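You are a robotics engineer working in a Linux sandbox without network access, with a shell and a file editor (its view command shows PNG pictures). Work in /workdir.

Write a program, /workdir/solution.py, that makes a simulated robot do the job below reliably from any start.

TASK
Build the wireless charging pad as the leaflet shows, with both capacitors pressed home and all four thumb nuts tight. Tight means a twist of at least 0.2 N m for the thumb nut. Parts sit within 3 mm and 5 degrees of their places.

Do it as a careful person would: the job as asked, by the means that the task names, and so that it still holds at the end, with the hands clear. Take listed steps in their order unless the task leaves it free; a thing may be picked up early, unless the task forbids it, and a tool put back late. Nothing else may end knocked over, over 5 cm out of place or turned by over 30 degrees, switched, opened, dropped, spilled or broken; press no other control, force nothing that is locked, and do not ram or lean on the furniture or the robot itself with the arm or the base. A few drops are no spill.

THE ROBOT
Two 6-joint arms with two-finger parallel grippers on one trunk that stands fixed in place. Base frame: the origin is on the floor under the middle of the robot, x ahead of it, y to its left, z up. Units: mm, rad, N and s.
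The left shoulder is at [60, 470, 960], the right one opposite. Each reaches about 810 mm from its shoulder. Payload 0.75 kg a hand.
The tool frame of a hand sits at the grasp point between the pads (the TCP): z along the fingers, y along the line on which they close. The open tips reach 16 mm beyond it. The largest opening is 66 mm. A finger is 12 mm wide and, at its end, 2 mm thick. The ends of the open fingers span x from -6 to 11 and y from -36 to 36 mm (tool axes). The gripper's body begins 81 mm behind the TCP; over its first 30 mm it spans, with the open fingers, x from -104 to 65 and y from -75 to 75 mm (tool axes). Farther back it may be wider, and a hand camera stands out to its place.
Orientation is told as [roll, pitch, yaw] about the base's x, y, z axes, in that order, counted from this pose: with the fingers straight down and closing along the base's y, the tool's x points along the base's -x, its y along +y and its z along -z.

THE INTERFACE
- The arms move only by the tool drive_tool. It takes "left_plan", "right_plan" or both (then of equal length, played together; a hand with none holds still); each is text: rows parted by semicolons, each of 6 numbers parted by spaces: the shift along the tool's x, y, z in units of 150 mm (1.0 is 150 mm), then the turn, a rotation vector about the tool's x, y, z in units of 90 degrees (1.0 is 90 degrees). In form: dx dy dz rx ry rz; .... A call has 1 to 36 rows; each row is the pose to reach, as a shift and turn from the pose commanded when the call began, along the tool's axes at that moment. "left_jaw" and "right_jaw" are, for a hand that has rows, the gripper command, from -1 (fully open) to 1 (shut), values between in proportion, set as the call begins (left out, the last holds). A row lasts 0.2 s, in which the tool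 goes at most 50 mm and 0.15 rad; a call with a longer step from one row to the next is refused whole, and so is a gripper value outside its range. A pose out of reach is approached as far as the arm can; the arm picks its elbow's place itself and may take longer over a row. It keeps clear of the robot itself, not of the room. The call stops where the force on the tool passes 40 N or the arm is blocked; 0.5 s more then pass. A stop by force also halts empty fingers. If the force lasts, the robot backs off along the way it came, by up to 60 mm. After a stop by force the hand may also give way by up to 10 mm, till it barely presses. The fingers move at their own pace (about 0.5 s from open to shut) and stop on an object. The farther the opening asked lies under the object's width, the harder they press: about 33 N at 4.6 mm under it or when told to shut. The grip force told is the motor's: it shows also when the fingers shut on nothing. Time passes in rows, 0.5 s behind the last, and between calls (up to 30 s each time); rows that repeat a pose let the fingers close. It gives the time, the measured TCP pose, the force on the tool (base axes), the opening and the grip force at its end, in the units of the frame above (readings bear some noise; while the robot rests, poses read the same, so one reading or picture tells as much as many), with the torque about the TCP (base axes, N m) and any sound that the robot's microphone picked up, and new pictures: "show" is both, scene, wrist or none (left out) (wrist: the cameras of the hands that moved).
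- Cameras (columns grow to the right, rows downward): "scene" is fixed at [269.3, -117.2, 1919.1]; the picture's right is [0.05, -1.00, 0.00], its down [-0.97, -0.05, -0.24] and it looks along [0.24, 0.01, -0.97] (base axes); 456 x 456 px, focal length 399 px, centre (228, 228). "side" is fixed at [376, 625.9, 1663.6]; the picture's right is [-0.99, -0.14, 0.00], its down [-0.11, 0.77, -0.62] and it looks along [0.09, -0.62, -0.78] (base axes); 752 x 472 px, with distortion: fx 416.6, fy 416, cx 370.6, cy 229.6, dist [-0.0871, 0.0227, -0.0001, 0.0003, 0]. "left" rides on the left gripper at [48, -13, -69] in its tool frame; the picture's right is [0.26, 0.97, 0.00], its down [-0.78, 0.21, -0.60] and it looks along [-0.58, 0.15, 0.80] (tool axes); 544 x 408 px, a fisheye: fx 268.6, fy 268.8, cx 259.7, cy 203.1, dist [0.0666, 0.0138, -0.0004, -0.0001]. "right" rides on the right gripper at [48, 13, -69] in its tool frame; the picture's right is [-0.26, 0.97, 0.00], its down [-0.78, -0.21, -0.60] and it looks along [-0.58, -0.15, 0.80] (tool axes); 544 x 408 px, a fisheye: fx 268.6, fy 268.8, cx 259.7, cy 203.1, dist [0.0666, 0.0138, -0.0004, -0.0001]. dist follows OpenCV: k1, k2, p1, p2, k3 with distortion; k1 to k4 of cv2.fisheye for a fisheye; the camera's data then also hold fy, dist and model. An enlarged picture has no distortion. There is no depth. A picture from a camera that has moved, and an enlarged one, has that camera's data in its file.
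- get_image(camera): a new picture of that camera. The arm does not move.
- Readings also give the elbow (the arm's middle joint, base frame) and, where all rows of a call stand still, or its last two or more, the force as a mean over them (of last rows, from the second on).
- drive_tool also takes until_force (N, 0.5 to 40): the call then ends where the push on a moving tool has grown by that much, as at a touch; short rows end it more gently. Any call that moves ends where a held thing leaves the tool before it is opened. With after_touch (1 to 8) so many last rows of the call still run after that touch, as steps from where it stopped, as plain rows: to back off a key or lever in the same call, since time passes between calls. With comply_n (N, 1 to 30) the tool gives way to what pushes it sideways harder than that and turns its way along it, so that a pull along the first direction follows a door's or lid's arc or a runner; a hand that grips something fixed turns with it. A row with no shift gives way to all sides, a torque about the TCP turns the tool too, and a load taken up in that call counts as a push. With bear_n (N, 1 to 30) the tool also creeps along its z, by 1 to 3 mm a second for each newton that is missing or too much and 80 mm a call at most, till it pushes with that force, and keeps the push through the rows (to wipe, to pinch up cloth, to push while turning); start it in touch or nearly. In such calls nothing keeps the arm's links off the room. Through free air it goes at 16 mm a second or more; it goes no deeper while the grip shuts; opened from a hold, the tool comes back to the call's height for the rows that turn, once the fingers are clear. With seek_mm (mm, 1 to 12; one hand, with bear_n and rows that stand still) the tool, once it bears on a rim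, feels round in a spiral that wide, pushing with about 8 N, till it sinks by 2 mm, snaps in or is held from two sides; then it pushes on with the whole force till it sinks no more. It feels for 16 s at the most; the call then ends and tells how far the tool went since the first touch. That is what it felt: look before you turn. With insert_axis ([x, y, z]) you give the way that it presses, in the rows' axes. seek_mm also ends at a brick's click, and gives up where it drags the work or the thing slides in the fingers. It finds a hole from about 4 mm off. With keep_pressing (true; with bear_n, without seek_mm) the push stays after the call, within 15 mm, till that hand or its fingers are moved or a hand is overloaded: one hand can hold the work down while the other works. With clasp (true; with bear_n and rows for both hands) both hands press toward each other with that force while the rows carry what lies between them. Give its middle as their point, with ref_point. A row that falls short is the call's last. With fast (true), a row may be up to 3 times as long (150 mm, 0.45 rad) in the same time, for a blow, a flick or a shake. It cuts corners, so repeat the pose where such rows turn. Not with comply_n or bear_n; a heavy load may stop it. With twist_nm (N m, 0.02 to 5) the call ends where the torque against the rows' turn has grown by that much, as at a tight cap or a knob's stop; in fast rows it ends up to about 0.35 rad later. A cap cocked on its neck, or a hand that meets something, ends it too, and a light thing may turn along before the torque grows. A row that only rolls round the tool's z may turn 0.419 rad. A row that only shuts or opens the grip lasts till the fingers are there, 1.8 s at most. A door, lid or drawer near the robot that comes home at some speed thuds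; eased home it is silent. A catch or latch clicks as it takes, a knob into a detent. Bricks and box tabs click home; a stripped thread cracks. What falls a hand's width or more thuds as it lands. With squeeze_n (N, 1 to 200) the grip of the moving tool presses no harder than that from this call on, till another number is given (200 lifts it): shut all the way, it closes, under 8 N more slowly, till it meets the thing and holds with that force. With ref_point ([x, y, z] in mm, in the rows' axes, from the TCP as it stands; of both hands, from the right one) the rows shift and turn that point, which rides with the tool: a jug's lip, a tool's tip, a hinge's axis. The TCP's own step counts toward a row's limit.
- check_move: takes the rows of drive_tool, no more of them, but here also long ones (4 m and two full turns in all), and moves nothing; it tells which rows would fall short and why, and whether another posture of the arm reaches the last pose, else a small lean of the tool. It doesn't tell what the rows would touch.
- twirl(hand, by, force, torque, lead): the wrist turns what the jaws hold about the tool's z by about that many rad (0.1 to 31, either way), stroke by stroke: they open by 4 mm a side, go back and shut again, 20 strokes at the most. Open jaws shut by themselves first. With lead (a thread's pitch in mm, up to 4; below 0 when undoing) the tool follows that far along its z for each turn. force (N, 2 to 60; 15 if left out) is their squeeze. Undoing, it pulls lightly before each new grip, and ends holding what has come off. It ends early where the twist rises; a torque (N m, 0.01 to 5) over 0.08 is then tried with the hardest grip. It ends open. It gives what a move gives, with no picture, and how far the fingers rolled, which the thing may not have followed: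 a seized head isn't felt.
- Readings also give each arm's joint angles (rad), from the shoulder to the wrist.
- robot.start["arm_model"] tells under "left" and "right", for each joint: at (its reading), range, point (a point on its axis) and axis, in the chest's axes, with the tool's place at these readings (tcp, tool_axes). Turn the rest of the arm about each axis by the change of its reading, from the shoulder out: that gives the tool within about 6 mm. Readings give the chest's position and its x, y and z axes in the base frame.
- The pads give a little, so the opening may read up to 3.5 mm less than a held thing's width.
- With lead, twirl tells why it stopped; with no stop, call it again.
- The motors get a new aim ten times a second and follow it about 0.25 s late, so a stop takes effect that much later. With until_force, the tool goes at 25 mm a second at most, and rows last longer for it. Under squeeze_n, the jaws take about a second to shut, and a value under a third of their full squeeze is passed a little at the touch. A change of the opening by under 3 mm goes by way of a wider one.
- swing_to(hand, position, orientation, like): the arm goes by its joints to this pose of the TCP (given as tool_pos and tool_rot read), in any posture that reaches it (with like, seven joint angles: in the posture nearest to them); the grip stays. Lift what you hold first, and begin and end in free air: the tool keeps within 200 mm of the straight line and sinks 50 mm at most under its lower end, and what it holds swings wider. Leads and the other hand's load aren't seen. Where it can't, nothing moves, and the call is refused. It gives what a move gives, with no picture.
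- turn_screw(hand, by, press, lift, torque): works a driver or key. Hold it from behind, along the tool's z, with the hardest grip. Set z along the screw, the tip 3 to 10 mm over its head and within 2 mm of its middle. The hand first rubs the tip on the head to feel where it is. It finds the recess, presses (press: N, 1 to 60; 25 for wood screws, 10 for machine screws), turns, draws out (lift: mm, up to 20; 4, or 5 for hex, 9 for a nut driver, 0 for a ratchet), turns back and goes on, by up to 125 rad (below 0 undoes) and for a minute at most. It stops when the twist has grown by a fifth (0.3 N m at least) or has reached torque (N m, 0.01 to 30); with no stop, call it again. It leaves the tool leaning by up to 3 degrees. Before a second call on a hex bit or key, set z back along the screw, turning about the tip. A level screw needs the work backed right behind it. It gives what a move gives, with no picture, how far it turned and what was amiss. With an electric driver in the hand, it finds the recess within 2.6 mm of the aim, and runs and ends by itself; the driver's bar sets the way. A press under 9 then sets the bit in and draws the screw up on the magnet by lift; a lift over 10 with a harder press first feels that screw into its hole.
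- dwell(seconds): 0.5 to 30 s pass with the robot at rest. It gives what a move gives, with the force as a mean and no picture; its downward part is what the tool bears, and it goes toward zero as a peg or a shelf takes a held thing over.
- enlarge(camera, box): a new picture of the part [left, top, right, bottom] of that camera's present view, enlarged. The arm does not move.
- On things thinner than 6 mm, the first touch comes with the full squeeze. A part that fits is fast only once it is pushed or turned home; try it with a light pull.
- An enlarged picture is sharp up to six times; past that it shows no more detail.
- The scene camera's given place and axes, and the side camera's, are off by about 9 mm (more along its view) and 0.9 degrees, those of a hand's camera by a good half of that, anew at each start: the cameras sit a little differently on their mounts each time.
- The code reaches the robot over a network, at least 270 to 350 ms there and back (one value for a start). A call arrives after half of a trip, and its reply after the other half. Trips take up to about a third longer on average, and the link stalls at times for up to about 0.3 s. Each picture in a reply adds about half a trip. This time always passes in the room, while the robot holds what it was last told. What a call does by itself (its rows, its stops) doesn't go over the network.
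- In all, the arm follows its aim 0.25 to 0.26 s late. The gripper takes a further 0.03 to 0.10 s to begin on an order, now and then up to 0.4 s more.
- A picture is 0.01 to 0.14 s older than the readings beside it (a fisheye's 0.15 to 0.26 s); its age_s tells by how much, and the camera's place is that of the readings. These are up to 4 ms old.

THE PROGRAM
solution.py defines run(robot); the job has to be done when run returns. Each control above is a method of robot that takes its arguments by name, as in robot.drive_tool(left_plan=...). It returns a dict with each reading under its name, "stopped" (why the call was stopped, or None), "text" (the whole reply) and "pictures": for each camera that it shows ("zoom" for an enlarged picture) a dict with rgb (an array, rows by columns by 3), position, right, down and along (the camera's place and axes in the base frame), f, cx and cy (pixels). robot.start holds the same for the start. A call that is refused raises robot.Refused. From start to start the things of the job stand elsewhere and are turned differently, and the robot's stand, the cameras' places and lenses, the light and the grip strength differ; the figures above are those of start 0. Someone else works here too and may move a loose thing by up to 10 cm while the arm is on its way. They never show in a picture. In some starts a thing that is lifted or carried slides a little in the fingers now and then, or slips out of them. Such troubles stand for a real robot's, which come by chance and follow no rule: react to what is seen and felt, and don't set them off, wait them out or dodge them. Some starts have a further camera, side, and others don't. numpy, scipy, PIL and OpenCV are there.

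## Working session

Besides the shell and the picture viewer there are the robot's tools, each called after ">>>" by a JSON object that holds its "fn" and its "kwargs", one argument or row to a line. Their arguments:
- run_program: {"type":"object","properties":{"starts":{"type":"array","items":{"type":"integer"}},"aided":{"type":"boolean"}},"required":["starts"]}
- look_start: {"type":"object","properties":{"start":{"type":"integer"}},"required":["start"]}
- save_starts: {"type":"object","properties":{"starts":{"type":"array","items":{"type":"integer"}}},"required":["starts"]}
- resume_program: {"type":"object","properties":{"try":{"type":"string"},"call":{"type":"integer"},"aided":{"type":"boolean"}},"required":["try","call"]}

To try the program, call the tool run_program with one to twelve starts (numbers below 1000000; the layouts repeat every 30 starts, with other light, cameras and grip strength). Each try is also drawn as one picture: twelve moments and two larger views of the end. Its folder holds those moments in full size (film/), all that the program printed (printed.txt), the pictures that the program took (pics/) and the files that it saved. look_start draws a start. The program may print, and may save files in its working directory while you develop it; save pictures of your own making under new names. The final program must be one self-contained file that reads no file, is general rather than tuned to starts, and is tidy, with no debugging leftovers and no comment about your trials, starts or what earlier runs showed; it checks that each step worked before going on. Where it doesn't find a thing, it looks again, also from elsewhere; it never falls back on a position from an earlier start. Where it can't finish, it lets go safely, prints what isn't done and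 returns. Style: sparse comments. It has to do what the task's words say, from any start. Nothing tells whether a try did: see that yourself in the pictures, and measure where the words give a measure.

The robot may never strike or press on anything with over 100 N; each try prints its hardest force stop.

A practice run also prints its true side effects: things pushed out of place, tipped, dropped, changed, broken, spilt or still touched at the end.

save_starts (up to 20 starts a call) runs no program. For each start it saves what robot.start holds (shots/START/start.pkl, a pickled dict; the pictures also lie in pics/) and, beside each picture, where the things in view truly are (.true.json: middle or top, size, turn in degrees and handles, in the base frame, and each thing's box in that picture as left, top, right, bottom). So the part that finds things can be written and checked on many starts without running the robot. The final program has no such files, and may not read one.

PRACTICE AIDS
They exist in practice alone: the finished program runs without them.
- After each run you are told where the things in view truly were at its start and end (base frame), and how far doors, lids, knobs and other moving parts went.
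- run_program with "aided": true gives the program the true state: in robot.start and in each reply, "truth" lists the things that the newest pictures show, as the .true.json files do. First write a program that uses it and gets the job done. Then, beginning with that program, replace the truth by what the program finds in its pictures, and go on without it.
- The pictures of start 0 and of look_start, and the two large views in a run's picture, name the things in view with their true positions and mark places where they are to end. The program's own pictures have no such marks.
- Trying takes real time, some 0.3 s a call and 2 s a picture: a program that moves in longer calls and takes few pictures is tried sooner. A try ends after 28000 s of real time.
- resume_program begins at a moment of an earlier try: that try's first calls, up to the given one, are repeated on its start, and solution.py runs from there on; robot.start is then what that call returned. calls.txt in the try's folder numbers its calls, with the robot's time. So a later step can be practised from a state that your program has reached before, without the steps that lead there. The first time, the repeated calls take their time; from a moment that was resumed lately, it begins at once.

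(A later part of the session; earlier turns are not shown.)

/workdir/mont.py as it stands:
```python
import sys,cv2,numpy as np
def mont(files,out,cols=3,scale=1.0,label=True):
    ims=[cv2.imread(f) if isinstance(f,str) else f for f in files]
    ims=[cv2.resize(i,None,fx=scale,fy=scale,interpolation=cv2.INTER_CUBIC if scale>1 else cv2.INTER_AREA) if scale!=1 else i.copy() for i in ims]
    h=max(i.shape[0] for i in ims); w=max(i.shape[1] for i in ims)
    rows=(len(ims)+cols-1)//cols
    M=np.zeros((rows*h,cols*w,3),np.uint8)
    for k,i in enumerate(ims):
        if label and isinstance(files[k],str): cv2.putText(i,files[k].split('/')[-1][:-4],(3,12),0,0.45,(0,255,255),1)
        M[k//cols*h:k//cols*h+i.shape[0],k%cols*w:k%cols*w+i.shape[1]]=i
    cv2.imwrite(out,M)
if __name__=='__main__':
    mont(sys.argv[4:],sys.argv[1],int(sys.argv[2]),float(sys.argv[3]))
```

```bash
cd /workdir; cat src/70_work.py src/dev.py
```

```text
# ---------------------------------------------------------------- the job

LOOK_HEIGHT = 45.


class Grip:
    """A part in a hand, with its pose in the tool's frame."""

    def __init__(self, arm, part, held, width):
        self.arm, self.part, self.held, self.width = arm, part, held, width

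    def tool_for(self, T):
        return T @ inv(self.held)


def off_the_part(tool, distance):
    """The tool drawn up in the plane of its fingers."""
    return shifted(tool, distance * unit(UP - tool[:3, 1] * tool[2, 1]))


class Job(Scout):
    def __init__(self, robot):
        super().__init__(robot)
        self.grip = None

    def close_on(self, arm, tool, width, opening):
        arm.move(off_the_part(tool, 22), jaw=opening)
        arm.move(tool, 8.)
        arm.settle(tool, 1., 2)
        arrived = arm.tool
        arm.set_jaws(0., squeeze_n=200)
        log('shut', arm.width, 'of', width, difference(arrived, tool) * K, 'q2 %.2f' % arm.q[2])
        if not -3.2 < arm.width - width < 1.5:
            raise Trouble('the jaws did not close on what was meant')
        return arrived

    def let_go(self, arm, opening):
        arm.relax()
        arm.load, self.grip = 0., None
        arm.set_jaws(opening)
        arm.move(within_reach(arm.side, off_the_part(arm.tool, 60)), 15., look=True)
        return view_from(arm)

    def approach(self, part, hold):
        """Looks at a part from over its grasp. False if the grasp has to be planned anew."""
        arm, before = hold.arm, part.pose
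        over = within_reach(arm.side, raised(hold.tool, LOOK_HEIGHT))
        views = [] if part.flat else [self.look_from(arm, looking_at(arm, before[:3, 3], 170, .8 * outward(arm)))]
        if not self.refit(part, [self.visit(arm, over, jaw=66.)] + views):
            self.find_again(part)
            return False
        after = part.kind.nearest(part.pose, before)
        hold.part, hold.tool = (after @ inv(before) @ T for T in (hold.part, hold.tool))
        return alike(after, before, 3., .1)

    def take(self, part, hold):
        arm = hold.arm
        part.misses.append(hold.tool)
        arrived = self.close_on(arm, hold.tool, hold.width, hold.opening)
        part.misses.pop()
        held = inv(hold.tool) @ hold.part
        held[[0, 2], 3] = (inv(arrived) @ hold.part)[[0, 2], 3]
        self.grip, arm.load = Grip(arm, part, held, hold.width), part.kind.weight
        arm.move(within_reach(arm.side, raised(arm.tool, LOOK_HEIGHT)), 15., look=True)
        self.fit_held()

    def fit_held(self):
        """Sees how the part sits in the hand."""
        grip = self.grip
        arm, part, kind = grip.arm, grip.part, grip.part.kind
        tool, view = arm.tool, view_from(arm).among(self.bench.shapes(part))
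        part.pose = guess = tool @ grip.held
        if arm.width < grip.width - 6:
            raise Trouble('a %s slipped out of the hand' % kind.name)
        axes, spin = np.kron(np.eye(2), tool[:3, :3]), np.r_[0, 0, 0, guess[:3, 2]] * .06 * (kind.round or kind is COIL)
        prior = np.linalg.inv(axes @ np.diag([1.5, .4, 1.5, .012, .06, .012]) ** 2 @ axes.T + np.outer(spin, spin))
        fit = Fit([view], kind.shape, guess, prior, 6., doubtful=True)
        if fit.support < .7:
            slips = [difference(tool @ shifted(about(PINCH - 4 * UP, rot_y(a * DEG)), (x, 0, z)) @ grip.held, guess)
                     for x, z, a in grid(steps_to(7.5, 1.5), steps_to(7.5, 1.5), steps_to(24, 3))]
            other = Fit([view], kind.shape, roughly(view, kind.shape, guess, slips), prior, 5., doubtful=True)
            fit = other if other.support > fit.support + .1 else fit
        log('held %.2f' % fit.support, fit.count, difference(inv(tool) @ fit.pose, grip.held) * K, 'w %.1f' % arm.width)
        snap('held', fit)
        if fit.support > .35:
            part.pose, grip.held = fit.pose, inv(tool) @ fit.pose
        return view

    def hold_at(self, places, prices=0.):
        """The best way to bring the held part to one of some places, or None."""
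        grip = self.grip
        ways = Ways([grip.arm], self.bench.relief(grip.part), grip.part.kind, places, inv(grip.held)[None], np.array([grip.width]))
        costs = ways.cost[:, 0, 0] + prices
        return ways.hold(costs.argmin(), 0, 0) if costs.min(initial=NEVER) < NEVER else None

    def set_down(self, hold):
        grip = self.grip
        arm, part = grip.arm, grip.part
        self.visit(arm, raised(grip.tool_for(hold.part), 12), grip)
        self.fit_held()
        goal = grip.tool_for(hold.part)
        arm.settle(raised(goal, 4), 1.5, 2)
        arm.press(raised(goal, -1.))
        arm.press(raised(goal, -1.), -1.5 * UP)
        log('down', difference(arm.tool, goal) * K)
        part.pose, part.flat, part.misses = arm.tool @ grip.held, True, []
        if not self.refit(part, [self.let_go(arm, hold.opening)]):
            self.find_again(part)

    def set_aside(self):
        """Sets the held part down wherever there is room."""
        arm, part = self.grip.arm, self.grip.part
        spots = [lambda p: stretch(arm, p, 450.) + np.linalg.norm(p - part.pose[:3, 3], axis=1) / 250]
        hold = self.hold_at(*parking_places(self.bench.relief(part), self.bench.surfaces(), part.kind, spots, 6))
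        if hold is None:
            raise Trouble('there is no room for a %s' % part.kind.name)
        self.set_down(hold)

    def line_up(self, seat):
        """Brings the held part just over its seat; gives the tool's pose for the part in it."""
        grip = self.grip
        arm, entry = grip.arm, grip.part.kind.entry
        for _ in range(4):
            view = view_from(arm)
            self.fit_held()
            goal = grip.tool_for(self.fit_base(view) @ seat)
            if alike(arm.tool, raised(goal, entry + 5), 3., .04):
                break
            arm.move(raised(goal, entry + 5), look=True)
        arm.settle(raised(goal, entry + 2), .5, 6)
        log('lined up', difference(arm.tool, raised(goal, entry + 2)) * K, 'q2 %.2f' % arm.q[2])
        return goal

    def lower(self, goal):
        """Lowers the held part, with a light push where it rubs. False if it lands on something."""
        arm, kind = self.grip.arm, self.grip.part.kind
        for height in sorted({max(kind.entry - 9, kind.stop), kind.stop}, reverse=True):
            for push in (0., 2., 4.):
                arm.press(raised(goal, height - .5), -push * UP, 5. if arm.tool[2, 3] - goal[2, 3] < height + 20 else 12.)
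                short = arm.tool[2, 3] - goal[2, 3] - height
                log('lower', height, push, difference(arm.tool, goal) * K)
                if short < (3. if height > kind.stop else .8):
                    break
            if short > (5. if height > kind.stop else 2.):
                return False
        return True

    def press_home(self, goal):
        arm = self.grip.arm
        for push in (4, 6, 8, 10, 12):
            if 'snap' in str(arm.reply.get('heard')):
                break
            arm.press(goal, -push * UP)
            log('press', push, difference(arm.tool, goal) * K, arm.reply.get('heard'))

    def seat(self, hold, seat):
        """Puts the held part in its seat and looks whether it is."""
        grip, bench = self.grip, self.bench
        arm, part, kind = grip.arm, grip.part, grip.part.kind
        turned = seat @ kind.nearest(np.eye(4), inv(bench.base @ seat) @ hold.part)
        self.visit(arm, raised(grip.tool_for(bench.base @ turned), kind.entry + 5), grip)
        for _ in range(6):
            goal = self.line_up(turned)
            if self.lower(goal):
                break
            arm.press(raised(arm.tool, 1.))
            arm.move(raised(goal, kind.entry + 5), 10., look=True)
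        else:
            return self.set_aside()
        if kind is CAPACITOR:
            self.press_home(goal)
        part.pose = arm.tool @ grip.held
        self.inspect(part, seat, self.let_go(arm, hold.opening))

    def inspect(self, part, seat, view):
        """Counts the part as in its seat if the view shows it there."""
        bench, kind = self.bench, part.kind
        place = self.fit_base(view) @ seat
        fit = Fit([view.among(bench.shapes(part))], kind.shape, kind.nearest(place, part.pose), belief(2, 2, 3, .06, .06, .06), 6., doubtful=True)
        miss = difference(fit.pose, kind.nearest(place, fit.pose))
        log('inspect', kind.name, '%.2f' % fit.support, fit.count, miss * K)
        snap('inspect', fit)
        if fit.support > .45 and norm(miss[:2]) < 2 and miss[2] < 1.8 + (kind is NUT) * kind.stop and norm(miss[3:]) < (.1 if kind.round else .06):
            part.seat, part.pose = seat, bench.base @ seat
        elif not self.refit(part, [view]):
            self.find_again(part)

    def carry(self, part, take, leave, seat=None):
        log('carry', part.kind.name, show(take), '->', show(leave), 'seat' if seat is not None else 'stop')
        if not self.approach(part, take):
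            return
        self.take(part, take)
        if not alike(self.grip.tool_for(leave.part), leave.tool, 3., .07):
            leave = self.hold_at([leave.part])
        if leave is None:
            self.set_aside()
        elif seat is None:
            self.set_down(leave)
        else:
            self.seat(leave, seat)

    def make_room(self, part):
        """Moves the nearest neighbour of a part that can't be taken."""
        bench = self.bench
        if not self.refit(part, self.look_round(part.pose[:3, 3])):
            return self.find_again(part)
        if bench.next_carry(self.arms, part.kind)[1] is None:
            for other in sorted(bench.loose(), key=lambda other: gap(other.pose, part.pose))[1:4]:
                take, leave = bench.carry_aside(self.arms, other, [(Shape([rod('unknown', 0, 0, (120, 0), (120, 30))], 100.), flat(*part.pose[:2, 3], BENCH))])
                if take:
                    return self.carry(other, take, leave)

    def recover(self):
        """After a mishap: empties the hand and lifts it."""
        for arm in self.arms:
            grip = self.grip if self.grip and self.grip.arm is arm else None
            holding = grip and arm.width > grip.width - 6
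            if grip and not holding:
                self.grip, arm.load = None, 0.
            if not arm.parked:
                if not holding:
                    arm.set_jaws(min(arm.width + 10, 66.))
                arm.move(within_reach(arm.side, raised(arm.tool, 70)), 15.)
            if not arm.synced:
                arm.sync()
            if holding:
                self.set_aside()
            elif grip:
                grip.part.pose = arm.tool @ grip.held
                self.find_again(grip.part)

    def persist(self, done, step, tries, what):
        """Repeats a step until its work is done."""
        shaken = False
        for _ in range(tries):
            try:
                if shaken:
                    self.recover()
                    shaken = False
                if done():
                    return
                checkpoint(self)
                step()
            except (Trouble, self.robot.Refused) as trouble:
                log('TROUBLE', trouble)
                shaken = True
        if shaken or not done():
            raise Trouble(what)

    def clear_lane(self, goal):
        bench = self.bench
        lane = bench.lane_to(goal)
        for part in bench.in_the_way(lane, 6):
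            take, leave = bench.carry_aside(self.arms, part, lane)
            if take:
                return self.carry(part, take, leave)
        self.make_room(part)

    def slide_base(self, goal):
        """Slides the base over the bench by its post, or by the cover's handle once that is fast."""
        bench = self.bench
        cover = next((part for part in bench.parts if part.kind is COVER and part.seat is not None), None)
        grasps, width = (cover.seat @ COVER.grasps[COVER.widths < 20], 16.) if cover else (POST_GRASPS, 20.)
        room, _ = crowding(bench.relief(), bench.base @ grasps, np.full(len(grasps), width + 10))
        costs = np.array([room + strain(arm, bench.base @ grasps) + strain(arm, goal @ grasps) for arm in self.arms])
        which, best = np.unravel_index(costs.argmin(), costs.shape)
        arm, grasp = self.arms[which], grasps[best]
        log('slide', arm.side, costs.min(), difference(goal, bench.base) * K)
        if costs.min() >= NEVER:
            raise Trouble('the base is out of reach')
        base = self.fit_base(self.visit(arm, raised(bench.base @ grasp, LOOK_HEIGHT), jaw=66.))
        start = self.close_on(arm, base @ grasp, width, width + 16)
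        held, shift = inv(start) @ base, difference(goal, bench.base)
        count, lead = int(norm(shift[:3]) / 30) + 2, np.zeros(6)
        for k in [*range(1, count + 1), count]:
            place = nudged(base, shift * k / count) @ inv(held)
            arm.press(nudged(place, lead), 3 * unit(shift[:3]), 8.)
            lead = np.clip(lead + difference(place, arm.tool) * (.8, .8, 0, 0, 0, .5), -40, 40)
            log('sliding', difference(arm.tool, place) * K, lead * K)
            bench.move_base(level_base(arm.tool @ held))
        self.fit_base(self.let_go(arm, width + 16))

    def mount_next(self, kind):
        bench = self.bench
        if not bench.loose(kind):
            return self.search(kind)
        part, take, leave, seat = bench.next_carry(self.arms, kind)
        if take is None:
            self.make_room(part)
        else:
            self.carry(part, take, leave, seat)

    def build(self):
        bench = self.bench
        if not bench.fixtures:  # dev
            self.persist(lambda: all(arm.synced for arm in self.arms), lambda: [arm.sync() for arm in self.arms], 3, 'the arms do not move')
        self.persist(lambda: bench.fixtures, self.get_bearings, 4, 'the base and the trays were not found')
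        goal = bench.work_place()
        if not any(part.seat is not None for part in bench.parts):  # dev
            self.persist(lambda: not bench.in_the_way(bench.lane_to(goal), 6), lambda: self.clear_lane(goal), 20, 'there is no room for the base')
            self.persist(lambda: alike(bench.base, goal, 9., .08), lambda: self.slide_base(goal), 5, 'the base could not be drawn within reach')
        for kind in LEAFLET_ORDER:
            self.persist(lambda: not bench.free_seats(kind), lambda: self.mount_next(kind), 10 + 6 * len(kind.seats), 'not every %s is in place' % kind.name)
            if kind is LAST:  # dev
                break  # dev


def run(robot):
    job = resume(robot) or Job(Spy(robot))
    watch(job)
    try:
        job.build()
    except Trouble as trouble:
        print('Not done: %s.' % trouble)
    checkpoint(job)
    for arm in job.arms:
        job.park(arm)
    log('END')
import pickle, time, sys, os
np.set_printoptions(precision=2, suppress=True, linewidth=200)


class Spy:
    """Development wrapper: logs each call with its reply, pictures apart."""
    def __init__(self, robot):
        self.tag = None; self.r = robot; self.start = robot.start; self.Refused = robot.Refused; self.n = 0
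        self.f = open('log.pkl', 'wb'); self.keep('start', {}, robot.start); self.t0 = time.time(); self.tag = None
    def keep(self, name, kw, r):
        r = dict(r); P = {}
        for k, p in (r.get('pictures') or {}).items():
            P[k] = dict(p); P[k]['rgb'] = cv2.imencode('.jpg', p['rgb'][:, :, ::-1], [1, 97, cv2.IMWRITE_JPEG_SAMPLING_FACTOR, cv2.IMWRITE_JPEG_SAMPLING_FACTOR_444])[1]
        r['pictures'] = P
        pickle.dump(dict(n=self.n, name=name, kw=kw, r=r, tag=getattr(self, 'tag', None)), self.f); self.f.flush()
    def __getattr__(self, name):
        def call(**kw):
            r = getattr(self.r, name)(**kw); self.n += 1; self.keep(name, kw, r); return r
        return call


def load_log(path):
    out = []
    with open(path, 'rb') as f:
        while True:
            try: e = pickle.load(f)
            except Exception: return out
            out.append(e)


def pic_of(e, k):
    p = dict(e['r']['pictures'][k]); p['rgb'] = cv2.imdecode(p['rgb'], 1)[:, :, ::-1].copy(); return p


K = np.array([1, 1, 1, 57.3, 57.3, 57.3]); JOB = None; OUT = None; RESUME = None; LAST = None
def watch(job):
    global JOB, OUT
    JOB = job; OUT = open('out.txt', 'w', buffering=1); os.makedirs('snaps', exist_ok=True)
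def fmt(v):
    if isinstance(v, np.ndarray): return '[' + ' '.join('%.1f' % x for x in v.ravel()) + ']'
    return '%.2f' % v if isinstance(v, float) else str(v)
def log(*a):
    if JOB: print('%d t%.0f' % (JOB.robot.n, max(x.reply['time'] for x in JOB.arms)), *map(fmt, a), file=OUT)
def where(T): return '(%.0f,%.0f,%.0f t%.0f)' % (*T[:3, 3], tilt_of(T) / DEG)
def show(h):
    return '%s%s w%.0f l%.0f q%.2f g%.0f' % (h.arm.side[0], where(h.part), h.width, np.arccos(-h.tool[2, 2]) / DEG, h.arm.joints_for(h.tool)[2], (h.opening - h.width) / 2)
def snap(name, fit):
    if not JOB or not fit.outlines: return
    o = fit.outlines[0]; v = o.view; im = np.uint8(255 * (np.clip(v.rgb * v.gain, 0, 255) / 255.) ** .8)[:, :, ::-1]
    im = cv2.resize(im, None, fx=2, fy=2, interpolation=cv2.INTER_CUBIC); px = v.project(apply(fit.pose, o.points)); e, _ = o.errors(fit.pose)
    for p, m, x in zip(px, o.merit, e):
        cv2.circle(im, tuple(np.round(((p + .5) * 2 - .5) * 8).astype(int)), 6, (0, 255, 0) if m > 0 and abs(x) < .8 else (0, 200, 255) if m > 0 else (255, 0, 255), -1, cv2.LINE_AA, 3)
    if name != 'base':
        c = (px.min(0) + px.max(0)); h = max(int((px.max(0) - px.min(0)).max()) + 30, 90); im = cv2.getRectSubPix(im, (2 * h, 2 * h), tuple(map(float, c)))
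    JOB.snaps = getattr(JOB, 'snaps', 0) + 1
    cv2.imwrite('snaps/%04d_%s_%d.jpg' % (JOB.robot.n, name, JOB.snaps), im, [1, 88])
class Pk(pickle.Pickler):
    def persistent_id(s, o):
        if isinstance(o, Spy): return 'robot'
        if isinstance(o, (Shape, Kind)):
            for k, v in NAMED().items():
                if v is o: return k
class Uk(pickle.Unpickler):
    def persistent_load(s, k): return s.robot if k == 'robot' else NAMED()[k]
def NAMED():
    return {'BASE': BASE, 'T0': TRAYS[0], 'T1': TRAYS[1], 'TABLE': TABLE, 'FLOOR': FLOOR, 'BACKDROP': BACKDROP, **{k.name: k for k in LEAFLET_ORDER}}
def state_of(job):
    arms = [{k: v for k, v in a.__dict__.items() if k not in ('robot', 'reply', 'picture', 'fingers')} for a in job.arms]
    return dict(arms=arms, base=job.bench.base, fixtures=job.bench.fixtures, parts=[p.__dict__ for p in job.bench.parts], n=job.robot.n,
                extra={k: v for k, v in job.__dict__.items() if k not in ('robot', 'arms', 'bench', 'grip')})
def checkpoint(job):
    with open('snaps/state%04d.pkl' % job.robot.n, 'wb') as f: Pk(f).dump(state_of(job))
    log('CHECKPOINT')
def restore(job, path):
    u = Uk(open(path, 'rb')); u.robot = job.robot; s = u.load()
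    for a, d in zip(job.arms, s['arms']): a.__dict__.update(d)
    job.bench.base, job.bench.fixtures = s['base'], s['fixtures']; job.bench.parts = []; job.__dict__.update(s['extra'])
    for d in s['parts']: p = Part(None, None); p.__dict__.update(d); job.bench.parts.append(p)
    job.robot.n = s['n']; return job
def resume(robot):
    if RESUME and robot.start['time'] > 0: return restore(Job(Spy(robot)), RESUME)
```

View /workdir/start0/pics/000_scene.png

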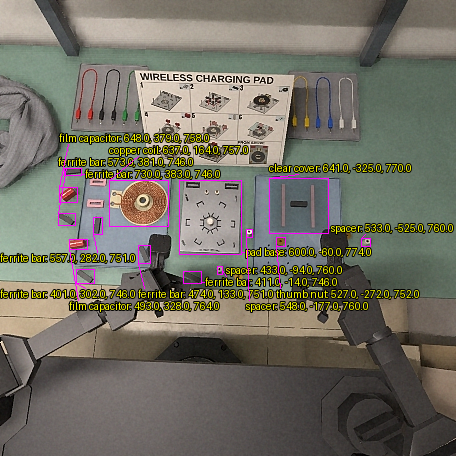

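```bash
cd /workdir; ls runs; cat sn.py lg.py; sed -n 1,140p runs/014_start0/out.txt | cut -c1-170
```

```text
001_start0
004_start1
005_start1
005_start2
005_start3
006_start0
006_start26
006_start4
007_start19
007_start5
008_start19
008_start5
009_start17
009_start2
009_start3
009_start8
010_start0
010_start11
010_start13
010_start15
010_start16
010_start22
010_start24
010_start25
010_start26
010_start28
010_start6
010_start9
011_start14
011_start19
011_start2
011_start20
011_start23
011_start3
012_start14
012_start2
012_start3
013_start14
014_start0
014_start3
015_start0
015_start3
016_start0
016_start3
016_start7
017_start0
017_start3
018_start3
import sys,glob,cv2,numpy as np
from mont import mont
# sn.py size cols run:pattern ...
size,cols=int(sys.argv[1]),int(sys.argv[2]); ims=[]
for a in sys.argv[3:]:
    run,pats=a.split(':'); r,s=run.split('_')
    for pat in pats.split(','):
        if '-' in pat:
            lo,rest=pat.split('-'); hi=''.join(c for c in rest if c.isdigit()); nm=rest[len(hi):]
            fs=[f for f in sorted(glob.glob(f'runs/{int(r):03d}_start{s}/snaps/*_{nm}*.jpg')) if int(lo)<=int(f.split('/')[-1][:4])<=int(hi)]
        else:
            n=''.join(c for c in pat if c.isdigit()); nm=pat[len(n):]
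            fs=sorted(glob.glob(f'runs/{int(r):03d}_start{s}/snaps/{("%04d"%int(n)) if n else "*"}_{nm}*.jpg'))
        for f in fs:
            im=cv2.imread(f); k=size/im.shape[1]; im=cv2.resize(im,None,fx=k,fy=k,interpolation=cv2.INTER_AREA if k<1 else cv2.INTER_CUBIC)
            cv2.putText(im,s+' '+f.split('/')[-1].lstrip('0').rsplit('_',1)[0],(2,12),0,.42,(0,255,255),1); ims.append(im)
mont(ims,'v/a.png',cols)
exec(open('/workdir/p0.py').read())
def rows_end(t):
    v=np.array(t.split(';')[-1].split(),float); return pose(v[:3]*150,rot_exp(v[3:]*PI/2))
def walk(run):
    L=load_log(f'runs/{run}/log.pkl'); aim={}
    for e in L:
        r,kw=e['r'],e['kw']; read={s:pose(r[s+'_tool_pos'],Rotation.from_euler('xyz',r[s+'_tool_rot']).as_matrix()@DOWN) for s in SHOULDER if s+'_tool_pos' in r}; side=None
        if e['name']=='swing_to': side=kw['hand']; aim[side]=pose(kw['position'],Rotation.from_euler('xyz',kw['orientation']).as_matrix()@DOWN)
        for s in SHOULDER:
            if s+'_plan' in kw: side=s; aim[s]=read[s] if r['stopped'] else aim[s]@rows_end(kw[s+'_plan'])
        if side: yield e,side,aim[side],read[side]
if __name__=='__main__':
    r,s=sys.argv[1].split('_'); lo,hi=map(int,sys.argv[2:4])
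    for e,side,aim,read in walk(f'{int(r):03d}_start{s}'):
        if lo<=e['n']<=hi:
            r=e['r']; print(e['n'],side[0],'rows',e['kw'].get(side+'_plan','').count(';')+1,'read',fmt(read[:3,3]),'aim-read',fmt(aim[:3,3]-read[:3,3]),'dq',fmt((ik(side,aim)-ik(side,read))*1000),'F',fmt(np.array(r[side+'_wrist_force'])),'w',r[side+'_gripper_width'],r.get('heard',''),(r['stopped'] or '')[:50])
0 t0 CHECKPOINT
2 t2 CHECKPOINT
4 t8 first sight left fingers 0.87 0.87
5 t14 sight 0.87 [-1.6 -2.1 1.0 0.1 0.4 -0.1]
6 t18 sight 0.86 [0.7 0.5 -0.2 0.1 -0.2 0.1]
7 t22 sight 0.81 [-1.1 0.0 -0.1 0.1 0.1 -0.1]
8 t26 sight 0.83 [0.1 -0.4 0.1 -0.0 -0.0 0.0]
9 t31 sight 0.76 [0.2 -0.3 -0.3 -0.2 0.0 -0.2]
10 t35 sight 0.91 [0.4 -0.3 -0.1 -0.1 -0.1 -0.1]
19 t68 first sight right fingers 0.93 0.90
20 t74 sight 0.83 [0.2 -0.8 -0.3 -0.4 -0.0 -0.2]
21 t78 sight 0.87 [2.1 0.4 1.2 -0.1 -0.3 -0.1]
22 t82 sight 0.83 [-0.3 0.9 0.7 0.2 0.1 0.1]
23 t86 sight 0.88 [-0.5 0.3 0.4 -0.0 -0.1 -0.0]
24 t91 sight 0.86 [-0.3 0.4 0.3 0.0 -0.1 0.0]
25 t96 sight 0.91 [0.1 0.3 -0.5 0.1 -0.3 0.0]
32 t121 found coil 0.76/1.53 (631,147,745 t0)
32 t121 found cover 0.82/1.54 (634,-327,759 t0)
32 t121 found capacitor 0.86/1.56 (491,328,766 t0) 0.85/1.53 (646,378,761 t0)
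32 t121 found thumb nut 0.74/1.67 (412,-151,747 t0) 0.72/1.65 (521,-274,752 t0) 0.71/1.64 (381,-451,747 t0) 0.65/1.58 (548,-475,747 t0)
32 t121 found spacer 0.98/1.62 (525,-527,760 t0) 0.94/1.59 (494,-394,765 t0) 0.90/1.56 (542,-178,760 t0) 0.87/1.48 (428,-95,760 t0)
32 t121 found ferrite bar 0.97/1.64 (728,381,746 t0) 0.89/1.58 (405,-14,746 t0) 0.96/1.56 (554,282,751 t0) 0.83/1.50 (571,381,746 t0) 0.75/1.41 (398,303,746 t0) 0.80/1.40
32 t121 CHECKPOINT
32 t121 carry thumb nut r(412,-151,747 t0) w25 l0 q1.32 g9 -> r(398,-218,747 t0) w25 l0 q1.59 g9 stop
33 t137 refit thumb nut 0.63 188 False [-0.3 0.2 2.2 6.5 -11.3 -0.7]
33 t137 CHECKPOINT
33 t137 carry thumb nut r(412,-151,749 t13) w25 l6 q1.42 g9 -> r(398,-218,747 t0) w25 l8 q1.46 g9 stop
35 t146 refit thumb nut 0.61 408 True [0.1 0.3 -2.0 -6.4 11.4 -0.0]
35 t146 CHECKPOINT
35 t146 carry thumb nut r(412,-150,747 t0) w25 l0 q1.32 g9 -> r(398,-218,747 t0) w25 l0 q1.59 g9 stop
36 t150 refit thumb nut 0.62 204 True [0.2 0.1 -0.2 -0.0 -0.0 -0.0]
41 t159 shut 23.50 of 24.70 [0.2 -0.8 -1.5 -0.3 0.4 0.1] q2 1.31
42 t161 held 0.51 180 [1.6 0.1 -1.6 0.2 0.3 1.4] w 23.5
43 t166 held 0.39 181 [-0.2 -0.0 0.1 -0.1 1.2 0.2] w 23.5
46 t171 down [-0.3 0.7 0.9 0.4 -0.2 0.1]
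49 t177 refit thumb nut 0.59 174 False [0.6 -0.1 3.1 -0.6 -13.6 0.4]
49 t177 CHECKPOINT
49 t177 carry spacer r(428,-95,760 t0) w16 l0 q1.01 g9 -> r(404,-164,760 t0) w16 l0 q1.40 g9 stop
50 t181 refit spacer 0.92 213 True [-0.4 0.1 -0.0 0.1 -0.0 -0.0]
55 t190 shut 14.60 of 16 [0.6 0.1 2.6 0.3 -0.4 0.2] q2 1.02
56 t192 held 0.73 170 [0.4 -0.1 -0.8 0.2 -0.1 -2.0] w 14.6
57 t197 held 0.68 171 [0.0 -0.0 0.0 0.1 0.2 -0.2] w 14.6
61 t203 down [0.1 -0.4 0.3 0.1 0.1 0.0]
64 t208 refit spacer 1.01 213 True [1.4 -0.6 -0.2 -0.1 -0.0 0.0]
64 t208 CHECKPOINT
64 t208 carry ferrite bar r(405,-14,746 t0) w15 l12 q0.99 g9 -> r(476,-266,751 t0) w15 l12 q1.60 g9 stop
65 t213 refit ferrite bar 0.71 223 True [-0.1 -0.3 0.0 -0.0 0.1 0.4]
68 t219 shut 13.90 of 15 [-0.5 0.2 -0.4 -0.1 0.1 -0.1] q2 0.99
69 t222 held 0.65 141 [0.2 -0.1 -0.1 0.1 -0.9 0.1] w 13.9
70 t228 held 0.33 141 [-0.1 -0.0 0.3 0.0 0.4 0.3] w 13.9
73 t232 down [0.6 0.3 -0.4 0.0 -0.2 0.1]
76 t238 refit ferrite bar 0.51 222 True [0.4 -0.9 0.4 -0.0 0.2 0.2]
76 t238 CHECKPOINT
76 t238 slide right 1.70 [-134.7 31.9 -0.0 0.0 0.0 0.0]
77 t242 base 0.88 700 [-0.2 -0.1 -0.1 -0.0 -0.1 0.0]
81 t249 shut 19.70 of 20.00 [-0.2 0.4 0.1 0.1 -0.2 0.5] q2 0.67
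82 t251 sliding [0.5 -1.7 0.2 0.2 0.3 -0.7] [-0.4 1.4 0.0 0.0 0.0 0.4]
83 t254 sliding [-0.7 1.0 0.3 0.0 0.6 -0.1] [0.1 0.6 0.0 0.0 0.0 0.4]
84 t255 sliding [-0.9 0.4 0.5 0.3 0.5 0.1] [0.9 0.3 0.0 0.0 0.0 0.4]
85 t257 sliding [-0.5 0.2 0.8 0.2 0.6 -0.1] [1.3 0.1 0.0 0.0 0.0 0.4]
86 t259 sliding [-0.8 0.7 0.8 -0.0 0.4 0.0] [1.9 -0.4 0.0 0.0 0.0 0.4]
87 t261 sliding [-10.4 6.1 -0.8 0.0 0.8 1.5] [10.2 -5.3 0.0 0.0 0.0 -0.3]
88 t263 sliding [-10.6 6.0 -0.9 -0.4 1.1 1.5] [18.7 -10.1 0.0 0.0 0.0 -1.1]
91 t269 base 0.83 700 [1.6 0.9 -0.8 -0.1 -0.9 -1.4]
91 t269 CHECKPOINT
91 t269 slide right 0.18 [9.5 -6.8 -0.0 0.0 0.0 -0.1]
92 t272 base 0.83 700 [-0.2 0.1 -0.8 0.0 -0.9 -0.0]
95 t278 shut 19.70 of 20.00 [-0.0 0.6 -0.7 -0.1 0.1 0.0] q2 0.96
96 t280 sliding [10.1 -10.0 -0.0 -0.6 -0.6 -0.7] [-8.1 8.0 0.0 0.0 0.0 0.3]
97 t281 sliding [5.5 -6.2 -0.1 -1.3 -0.5 -1.0] [-12.4 12.9 0.0 0.0 0.0 0.8]
98 t284 sliding [5.6 -6.0 -0.1 -1.8 -0.3 -0.8] [-16.9 17.7 0.0 0.0 0.0 1.2]
101 t289 base 0.86 700 [-0.3 0.5 -0.9 -0.0 -0.8 0.8]
101 t289 CHECKPOINT
101 t289 routes ferrite bar [11.5 0.0 0.8 0.6 3.5 3.1]
101 t289 carry ferrite bar r(477,-267,751 t0) w15 l0 q1.38 g9 -> r(400,-59,757 t0) w15 l0 q0.96 g9 seat
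102 t295 refit ferrite bar 0.69 164 False [0.3 1.1 1.7 -6.9 8.7 -1.6]
102 t295 CHECKPOINT
102 t295 routes ferrite bar [11.5 0.1 0.8 0.6 3.5 3.1]
102 t295 carry ferrite bar r(477,-266,752 t11) w15 l5 q1.28 g9 -> r(400,-59,757 t0) w15 l6 q1.10 g9 seat
104 t305 refit ferrite bar 0.72 423 True [-0.6 -0.5 -1.6 6.9 -8.8 1.0]
104 t305 CHECKPOINT
104 t305 routes ferrite bar [11.5 0.0 0.8 0.6 3.5 3.1]
104 t305 carry ferrite bar r(477,-266,751 t0) w15 l0 q1.38 g9 -> r(400,-59,757 t0) w15 l0 q0.96 g9 seat
105 t310 refit ferrite bar 0.67 181 False [1.0 0.7 1.1 -6.7 8.1 -1.1]
105 t310 CHECKPOINT
105 t310 routes ferrite bar [11.5 0.1 0.8 0.6 3.5 3.1]
105 t310 carry ferrite bar r(478,-265,752 t11) w15 l5 q1.29 g9 -> r(400,-59,757 t0) w15 l6 q1.10 g9 seat
107 t321 refit ferrite bar 0.72 423 True [-1.1 -0.8 -1.2 6.7 -8.1 1.2]
107 t321 CHECKPOINT
107 t321 routes ferrite bar [11.5 0.0 0.8 0.6 3.5 3.1]
107 t321 carry ferrite bar r(476,-266,751 t0) w15 l0 q1.38 g9 -> r(400,-59,757 t0) w15 l0 q0.96 g9 seat
108 t326 refit ferrite bar 0.69 181 False [0.5 0.5 2.4 -7.2 10.0 -1.3]
108 t326 CHECKPOINT
108 t326 routes ferrite bar [11.5 0.1 0.8 0.6 3.5 3.1]
108 t326 carry ferrite bar r(477,-266,753 t12) w15 l6 q1.25 g9 -> r(400,-59,757 t0) w15 l6 q1.10 g9 seat
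110 t337 refit ferrite bar 0.71 402 False [-0.5 -0.1 -1.0 1.6 -3.8 0.0]
115 t346 shut 13.90 of 15 [0.8 -1.2 0.0 0.1 0.3 -0.3] q2 1.33
116 t348 held 0.31 141 [-0.4 -0.3 -0.1 0.1 2.1 -0.0] w 13.9
117 t354 held 0.47 148 [3.1 0.3 0.6 -0.1 -10.8 -0.5] w 13.9
117 t354 base 0.71 386 [-0.4 0.1 -1.3 0.0 -0.6 0.0]
118 t356 held 0.40 148 [-0.0 -0.2 -0.0 -0.2 -0.6 -0.0] w 13.9
118 t356 base 0.70 369 [-0.3 -0.3 -0.9 0.2 -0.7 0.2]
121 t361 lined up [-0.2 0.2 0.4 0.1 -0.1 -0.1] q2 0.81
122 t362 lower 0.00 0.00 [1.8 2.2 6.5 0.4 -0.4 -0.2]
123 t364 lower 0.00 2.00 [1.8 2.8 5.0 0.8 -0.6 -0.1]
124 t366 lower 0.00 4.00 [1.9 2.6 4.8 0.7 -0.6 0.1]
126 t368 held 0.66 144 [-2.3 -0.2 1.3 -0.1 0.8 0.4] w 13.9
126 t368 base 0.68 381 [-0.0 0.3 -0.7 0.1 -0.7 -0.1]
127 t371 held 0.59 145 [0.0 -0.1 -0.1 -0.0 0.1 0.4] w 13.9
127 t371 base 0.69 383 [0.2 -0.0 -0.8 0.2 -0.6 0.1]
133 t379 lined up [-0.1 -0.0 -0.0 0.1 -0.1 0.0] q2 0.85
134 t380 lower 0.00 0.00 [1.1 1.3 3.1 0.5 -0.4 -0.1]
135 t382 lower 0.00 2.00 [0.9 1.2 2.3 0.4 -0.4 -0.1]
136 t383 lower 0.00 4.00 [0.7 1.2 0.9 0.6 -0.4 -0.0]
139 t389 base 0.83 700 [0.0 -0.2 -0.1 0.1 -0.7 -0.2]
139 t389 inspect ferrite bar 0.61 185 [-1.3 -0.2 2.4 0.1 -2.8 0.1]
139 t389 refit ferrite bar 0.78 141 False [-2.4 -1.0 6.0 0.7 -6.9 -0.1]
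139 t389 CHECKPOINT
139 t389 routes ferrite bar [1000.0 0.2 0.9 0.9 3.2 6.5]
139 t389 carry ferrite bar r(398,-59,763 t8) w15 l8 q1.12 g9 -> r(440,-83,757 t0) w15 l0 q0.90 g9 seat
141 t398 refit ferrite bar 0.74 421 True [3.0 0.7 -5.6 -1.5 8.0 -0.7]
141 t398 CHECKPOINT
141 t398 routes ferrite bar [1000.0 2.3 0.9 0.9 3.5 3.1]
141 t398 carry ferrite bar l(554,282,751 t0) w15 l12 q1.26 g9 -> l(400,-12,757 t0) w15 l12 q0.84 g9 seat
143 t411 refit ferrite bar 0.65 177 True [-0.6 -0.4 0.2 0.0 0.0 0.0]
146 t417 shut 13.90 of 15 [-0.1 -0.4 0.9 -0.0 0.0 -0.2] q2 1.26
147 t419 held 0.68 141 [0.2 0.1 0.6 -0.0 -0.3 0.0] w 13.9
148 t426 held 0.59 149 [0.0 -0.1 0.0 0.2 0.1 0.2] w 13.9
148 t426 base 0.76 458 [-0.3 0.2 -1.4 -0.2 -0.7 -0.2]
149 t428 held 0.59 151 [-0.0 0.0 0.1 -0.0 -0.0 0.1] w 13.9
149 t428 base 0.71 423 [-0.0 0.3 -1.4 -0.3 -0.6 -0.0]
155 t436 lined up [-1.5 1.3 -0.7 -0.1 -0.0 -0.0] q2 0.87
156 t438 lower 0.00 0.00 [1.1 -0.5 0.3 -0.2 0.0 0.1]
159 t443 base 0.81 700 [0.3 0.1 -0.6 -0.2 -0.6 0.0]
159 t443 inspect ferrite bar 0.87 156 [-1.1 0.0 1.4 2.0 1.5 0.1]
159 t443 CHECKPOINT
159 t443 routes ferrite bar [1000.0 2.3 0.9 3.5 3.0]
159 t443 carry ferrite bar l(571,381,746 t0) w15 l12 q0.97 g9 -> l(441,12,757 t0) w15 l12 q0.78 g9 seat
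160 t451 refit ferrite bar 0.77 192 True [-1.0 -0.2 0.1 0.0 -0.1 -0.4]
165 t460 shut 13.90 of 15 [-1.4 1.0 0.2 0.0 0.3 0.2] q2 0.98
```

```bash
cd /workdir; cat e10.py | head -80; cat p0.py; cat geo.py | head -60
```

```text
def run(robot):
    robot=Spy(robot); a=Arm(robot,'left'); a.sync(); T=tool_at((400,20,860),-.5,.1); a.move(T,look=True); out=[]; a.relax(); A=a.aim; R=rot_z(a.q[0])
    def at(r=0,t=0,z=0,roll=0,pitch=0,yaw=0): return nudged(A,np.r_[R@(r,t,z),R@(roll,pitch,yaw)/1000])
    def go(tag,x,P):
        a.drive(P,look=True); out.append((tag,x,camera_pose(a.picture),a.reply['left_mean force']))
    go('rest',0,[A])
    for p in [*range(2,27,2),*range(24,-1,-2)]: go('pitch',p,[at(pitch=p)])
    for p in [*range(1,11),*range(9,-1,-1)]: go('radial',p*.4,[at(r=p*.4)])
    for p in range(1,11): go('z',-p*1.5,[at(z=-p*1.5)])
    for k in range(6): go('same',k,[at(z=20)]*3+[at(z=20-5*j) for j in range(1,8)])
    pickle.dump((A,out,a.told_mount),open('exp.pkl','wb'))
exec(open('/workdir/geo.py').read())
for f in ('30_parts','35_relief','40_find','45_detect','50_plan','55_bench'): exec(compile(open(f'/workdir/src/{f}.py').read(),f,'exec'))
NOM={0:(600,-60),1:(500,90),2:(500,40),3:(450,-60),4:(600,90),5:(550,-10),6:(600,40),7:(500,-10),8:(500,-10),24:(500,-10),9:(500,-60),11:(500,-60),10:(550,90),12:(550,90),17:(550,90),25:(550,90),29:(550,90),13:(600,40),21:(600,40),14:(500,90),15:(500,90),16:(500,90),20:(500,90),18:(500,40),19:(500,40),27:(500,40),22:(550,40),23:(500,-110),26:(600,90),28:(600,90)}
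NAMES={'ferrite bar':BAR,'copper coil':COIL,'film capacitor':CAPACITOR,'spacer':SPACER,'clear cover':COVER,'thumb nut':NUT}
class Fake:
    def __init__(s,start): s.start=start
def full(e):
    r=dict(e['r']); r['pictures']={k:pic_of(e,k) for k in r['pictures']}; return r
def arms_of(L,cal=None):
    r=full(L[0]); A={s:Arm(Fake(r),s) for s in SHOULDER}
    if cal:
        for s,a in A.items(): a.offset,a.root,a.mount,a.told_mount=cal['arms'][s]
    return A
def view_at(a,p,w=66.):
    q=ik(a.side,camera_pose(p)@inv(a.told_mount)); tool=a.root@fk(a.side,q+a.offset)
    v=View(p,tool@a.mount,[(fingers(w),tool)]); v.tool=tool; return v
def truth_base(truth):
    b=[t for t in truth if t['name']=='pad base'][0]
    return flat(*b['centre'][:2],751,(b['yaw']+90)*DEG)@flat(-24,0,0)
def load(run):
    L=load_log(f'runs/{run}/log.pkl'); cal=pickle.load(open(f'runs/{run}/cal.pkl','rb'))
    if cal['base'][2,3]<745:
        cal['base']=raised(cal['base'],11); cal['arms']={s:(v[0],raised(v[1],1),v[2],v[3]) for s,v in cal['arms'].items()}
    A=arms_of(L,cal); V=[]; side=None
    for e in L[1:]:
        for k in e['r']['pictures']:
            if k in A: side=k
            if k in A or k=='zoom':
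                v=view_at(A[side],pic_of(e,k),e['r'].get(side+'_gripper_width',66.)); v.tag,v.kind,v.side,v.n=e['tag'],k,side,e['n']; V.append(v)
    truth=L[0]['r'].get('truth'); X=np.eye(4)
    if truth: X=cal['base']@inv(truth_base(truth))
    return L,A,V,cal['base'],truth,X
exec(open('/workdir/off.py').read()); exec(open('/workdir/src/20_sight.py').read())
from mont import mont
def draw(view, items, scale=2, gamma=.75):
    im=np.clip(view.rgb,0,255); im=(255*(im/255.)**gamma).astype(np.uint8)[:,:,::-1]
    im=cv2.resize(im,None,fx=scale,fy=scale,interpolation=cv2.INTER_CUBIC)
    for o,T in items:
        if not len(o): continue
        if not hasattr(o,'found'): o.search(T,2.)
        px=view.project(apply(T,o.points)); e,_=o.errors(T)
        for p,m,x in zip(px,o.merit,e):
            c=(0,255,0) if m>0 and abs(x)<.8 else (0,200,255) if m>0 else (255,0,255)
            cv2.circle(im,tuple(np.round(((p+.5)*scale-.5)*8).astype(int)),6,c,-1,cv2.LINE_AA,3)
    return im
def wire(im,view,solids,T,scale=2,col=(0,255,255)):
    for _,r in solids:
        for a,b in ((r,np.roll(r,-1,1)),(r[:-1],r[1:])):
            for p,q in zip(a.reshape(-1,3),b.reshape(-1,3)):
                px=view.project(apply(T,np.linspace(p,q,12)))
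                cv2.polylines(im,[np.round(((px+.5)*scale-.5)*8).astype(np.int32)],False,col,1,cv2.LINE_AA,3)
    return im
def bundle(make,G,groups,poses,free,reaches,prior=None,sig=1.5,quiet=False):
    """groups: list of lists of views sharing a pose."""
    G=dict(G); G0=dict(G); names=list(free); P0=list(poses); poses=list(poses)
    for reach in reaches:
        S=Shape(make(G),1.); D=[]
        for n in names:
            H=dict(G); H[n]+=1e-3; D.append((np.vstack([r.reshape(-1,3) for _,r in make(H)])-S.corners)/1e-3)
        D=np.array(D); m=len(names); N=m+6*len(groups); A=np.zeros((N,N)); b=np.zeros(N); outs=[]; sup=[]
        for k,(vs,T) in enumerate(zip(groups,poses)):
            outs.append([])
            for v in vs:
                o=Outline(v,S,T,2500); outs[-1].append(o)
                if len(o)<5: continue
                sc=v.focal[0]/268.6; w=max(reach*sc**.7,2.); o.search(T,w); e,J=o.errors(T)
                en,sh=S.ends[o.index],S.share[o.index]
                dP=(D[:,en[:,0]]*(1-sh)+D[:,en[:,1]]*sh)@T[:3,:3].T
                Jg=(dP*J[:,:3]).sum(2).T; JJ=np.c_[Jg,J]; t=o.merit/(1+(e/(.35*w))**2)**2/20
                idx=np.r_[np.arange(m),m+6*k+np.arange(6)]
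                A[np.ix_(idx,idx)]+=JJ.T@(JJ*t[:,None]); b[idx]+=JJ.T@(t*e); sup.append(np.mean((o.merit>0)*(np.abs(e)<1)))
            pr=belief(20,20,20,.1,.1,.1) if prior is None else prior; s=slice(m+6*k,m+6*k+6); A[s,s]+=pr; b[s]-=pr@difference(T,P0[k])
        for i,n in enumerate(names): A[i,i]+=1/sig**2; b[i]-=(G[n]-G0[n])/sig**2
        x=np.linalg.solve(A,b); C=np.linalg.inv(A)
        for i,n in enumerate(names): G[n]+=x[i]
        poses=[nudged(T,x[m+6*k:m+6*k+6]) for k,T in enumerate(poses)]
    if not quiet: print('sup %.2f '%np.mean(sup)+' '.join('%s=%.2f(%.2f)'%(n,G[n],C[i,i]**.5) for i,n in enumerate(names)))
    return G,poses,outs
def crop(view,outline,T,half=32,scale=3,text=''):
    c=view.project(T[:3,3]); M=np.float32([[scale,0,scale*(half-c[0]+.5)-.5],[0,scale,scale*(half-c[1]+.5)-.5]])
    im=cv2.warpAffine(np.uint8(255*(np.clip(view.rgb*view.gain,0,255)/255.)**.8),M,(2*half*scale,)*2,flags=cv2.INTER_CUBIC)[:,:,::-1].copy()
    if outline is not None and len(outline):
        if not hasattr(outline,'found'): outline.search(T,2.)
        px=view.project(apply(T,outline.points)); e,_=outline.errors(T)
        for p,m,x in zip(px,outline.merit,e):
            col=(0,255,0) if m>0 and abs(x)<.8 else (0,200,255) if m>0 else (255,0,255)
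            cv2.circle(im,tuple(np.round((M@np.r_[p,1])*8).astype(int)),5,col,-1,cv2.LINE_AA,3)
    cv2.putText(im,text,(2,12),0,.42,(0,255,255),1); return im
def crops(fit,n=3,text='',**kw):
    ims=[crop(o.view,o,fit.pose,text=text if k==0 else '',**kw) for k,o in enumerate(fit.outlines[:n])]
    return ims+[np.zeros_like(ims[0])]*(n-len(ims))
```

```bash
cd /workdir; python3 sn.py 380 4 14_0:33,42,50,56,65,69,70,76,102,116,117h,139i
```

```text
(no output)
```

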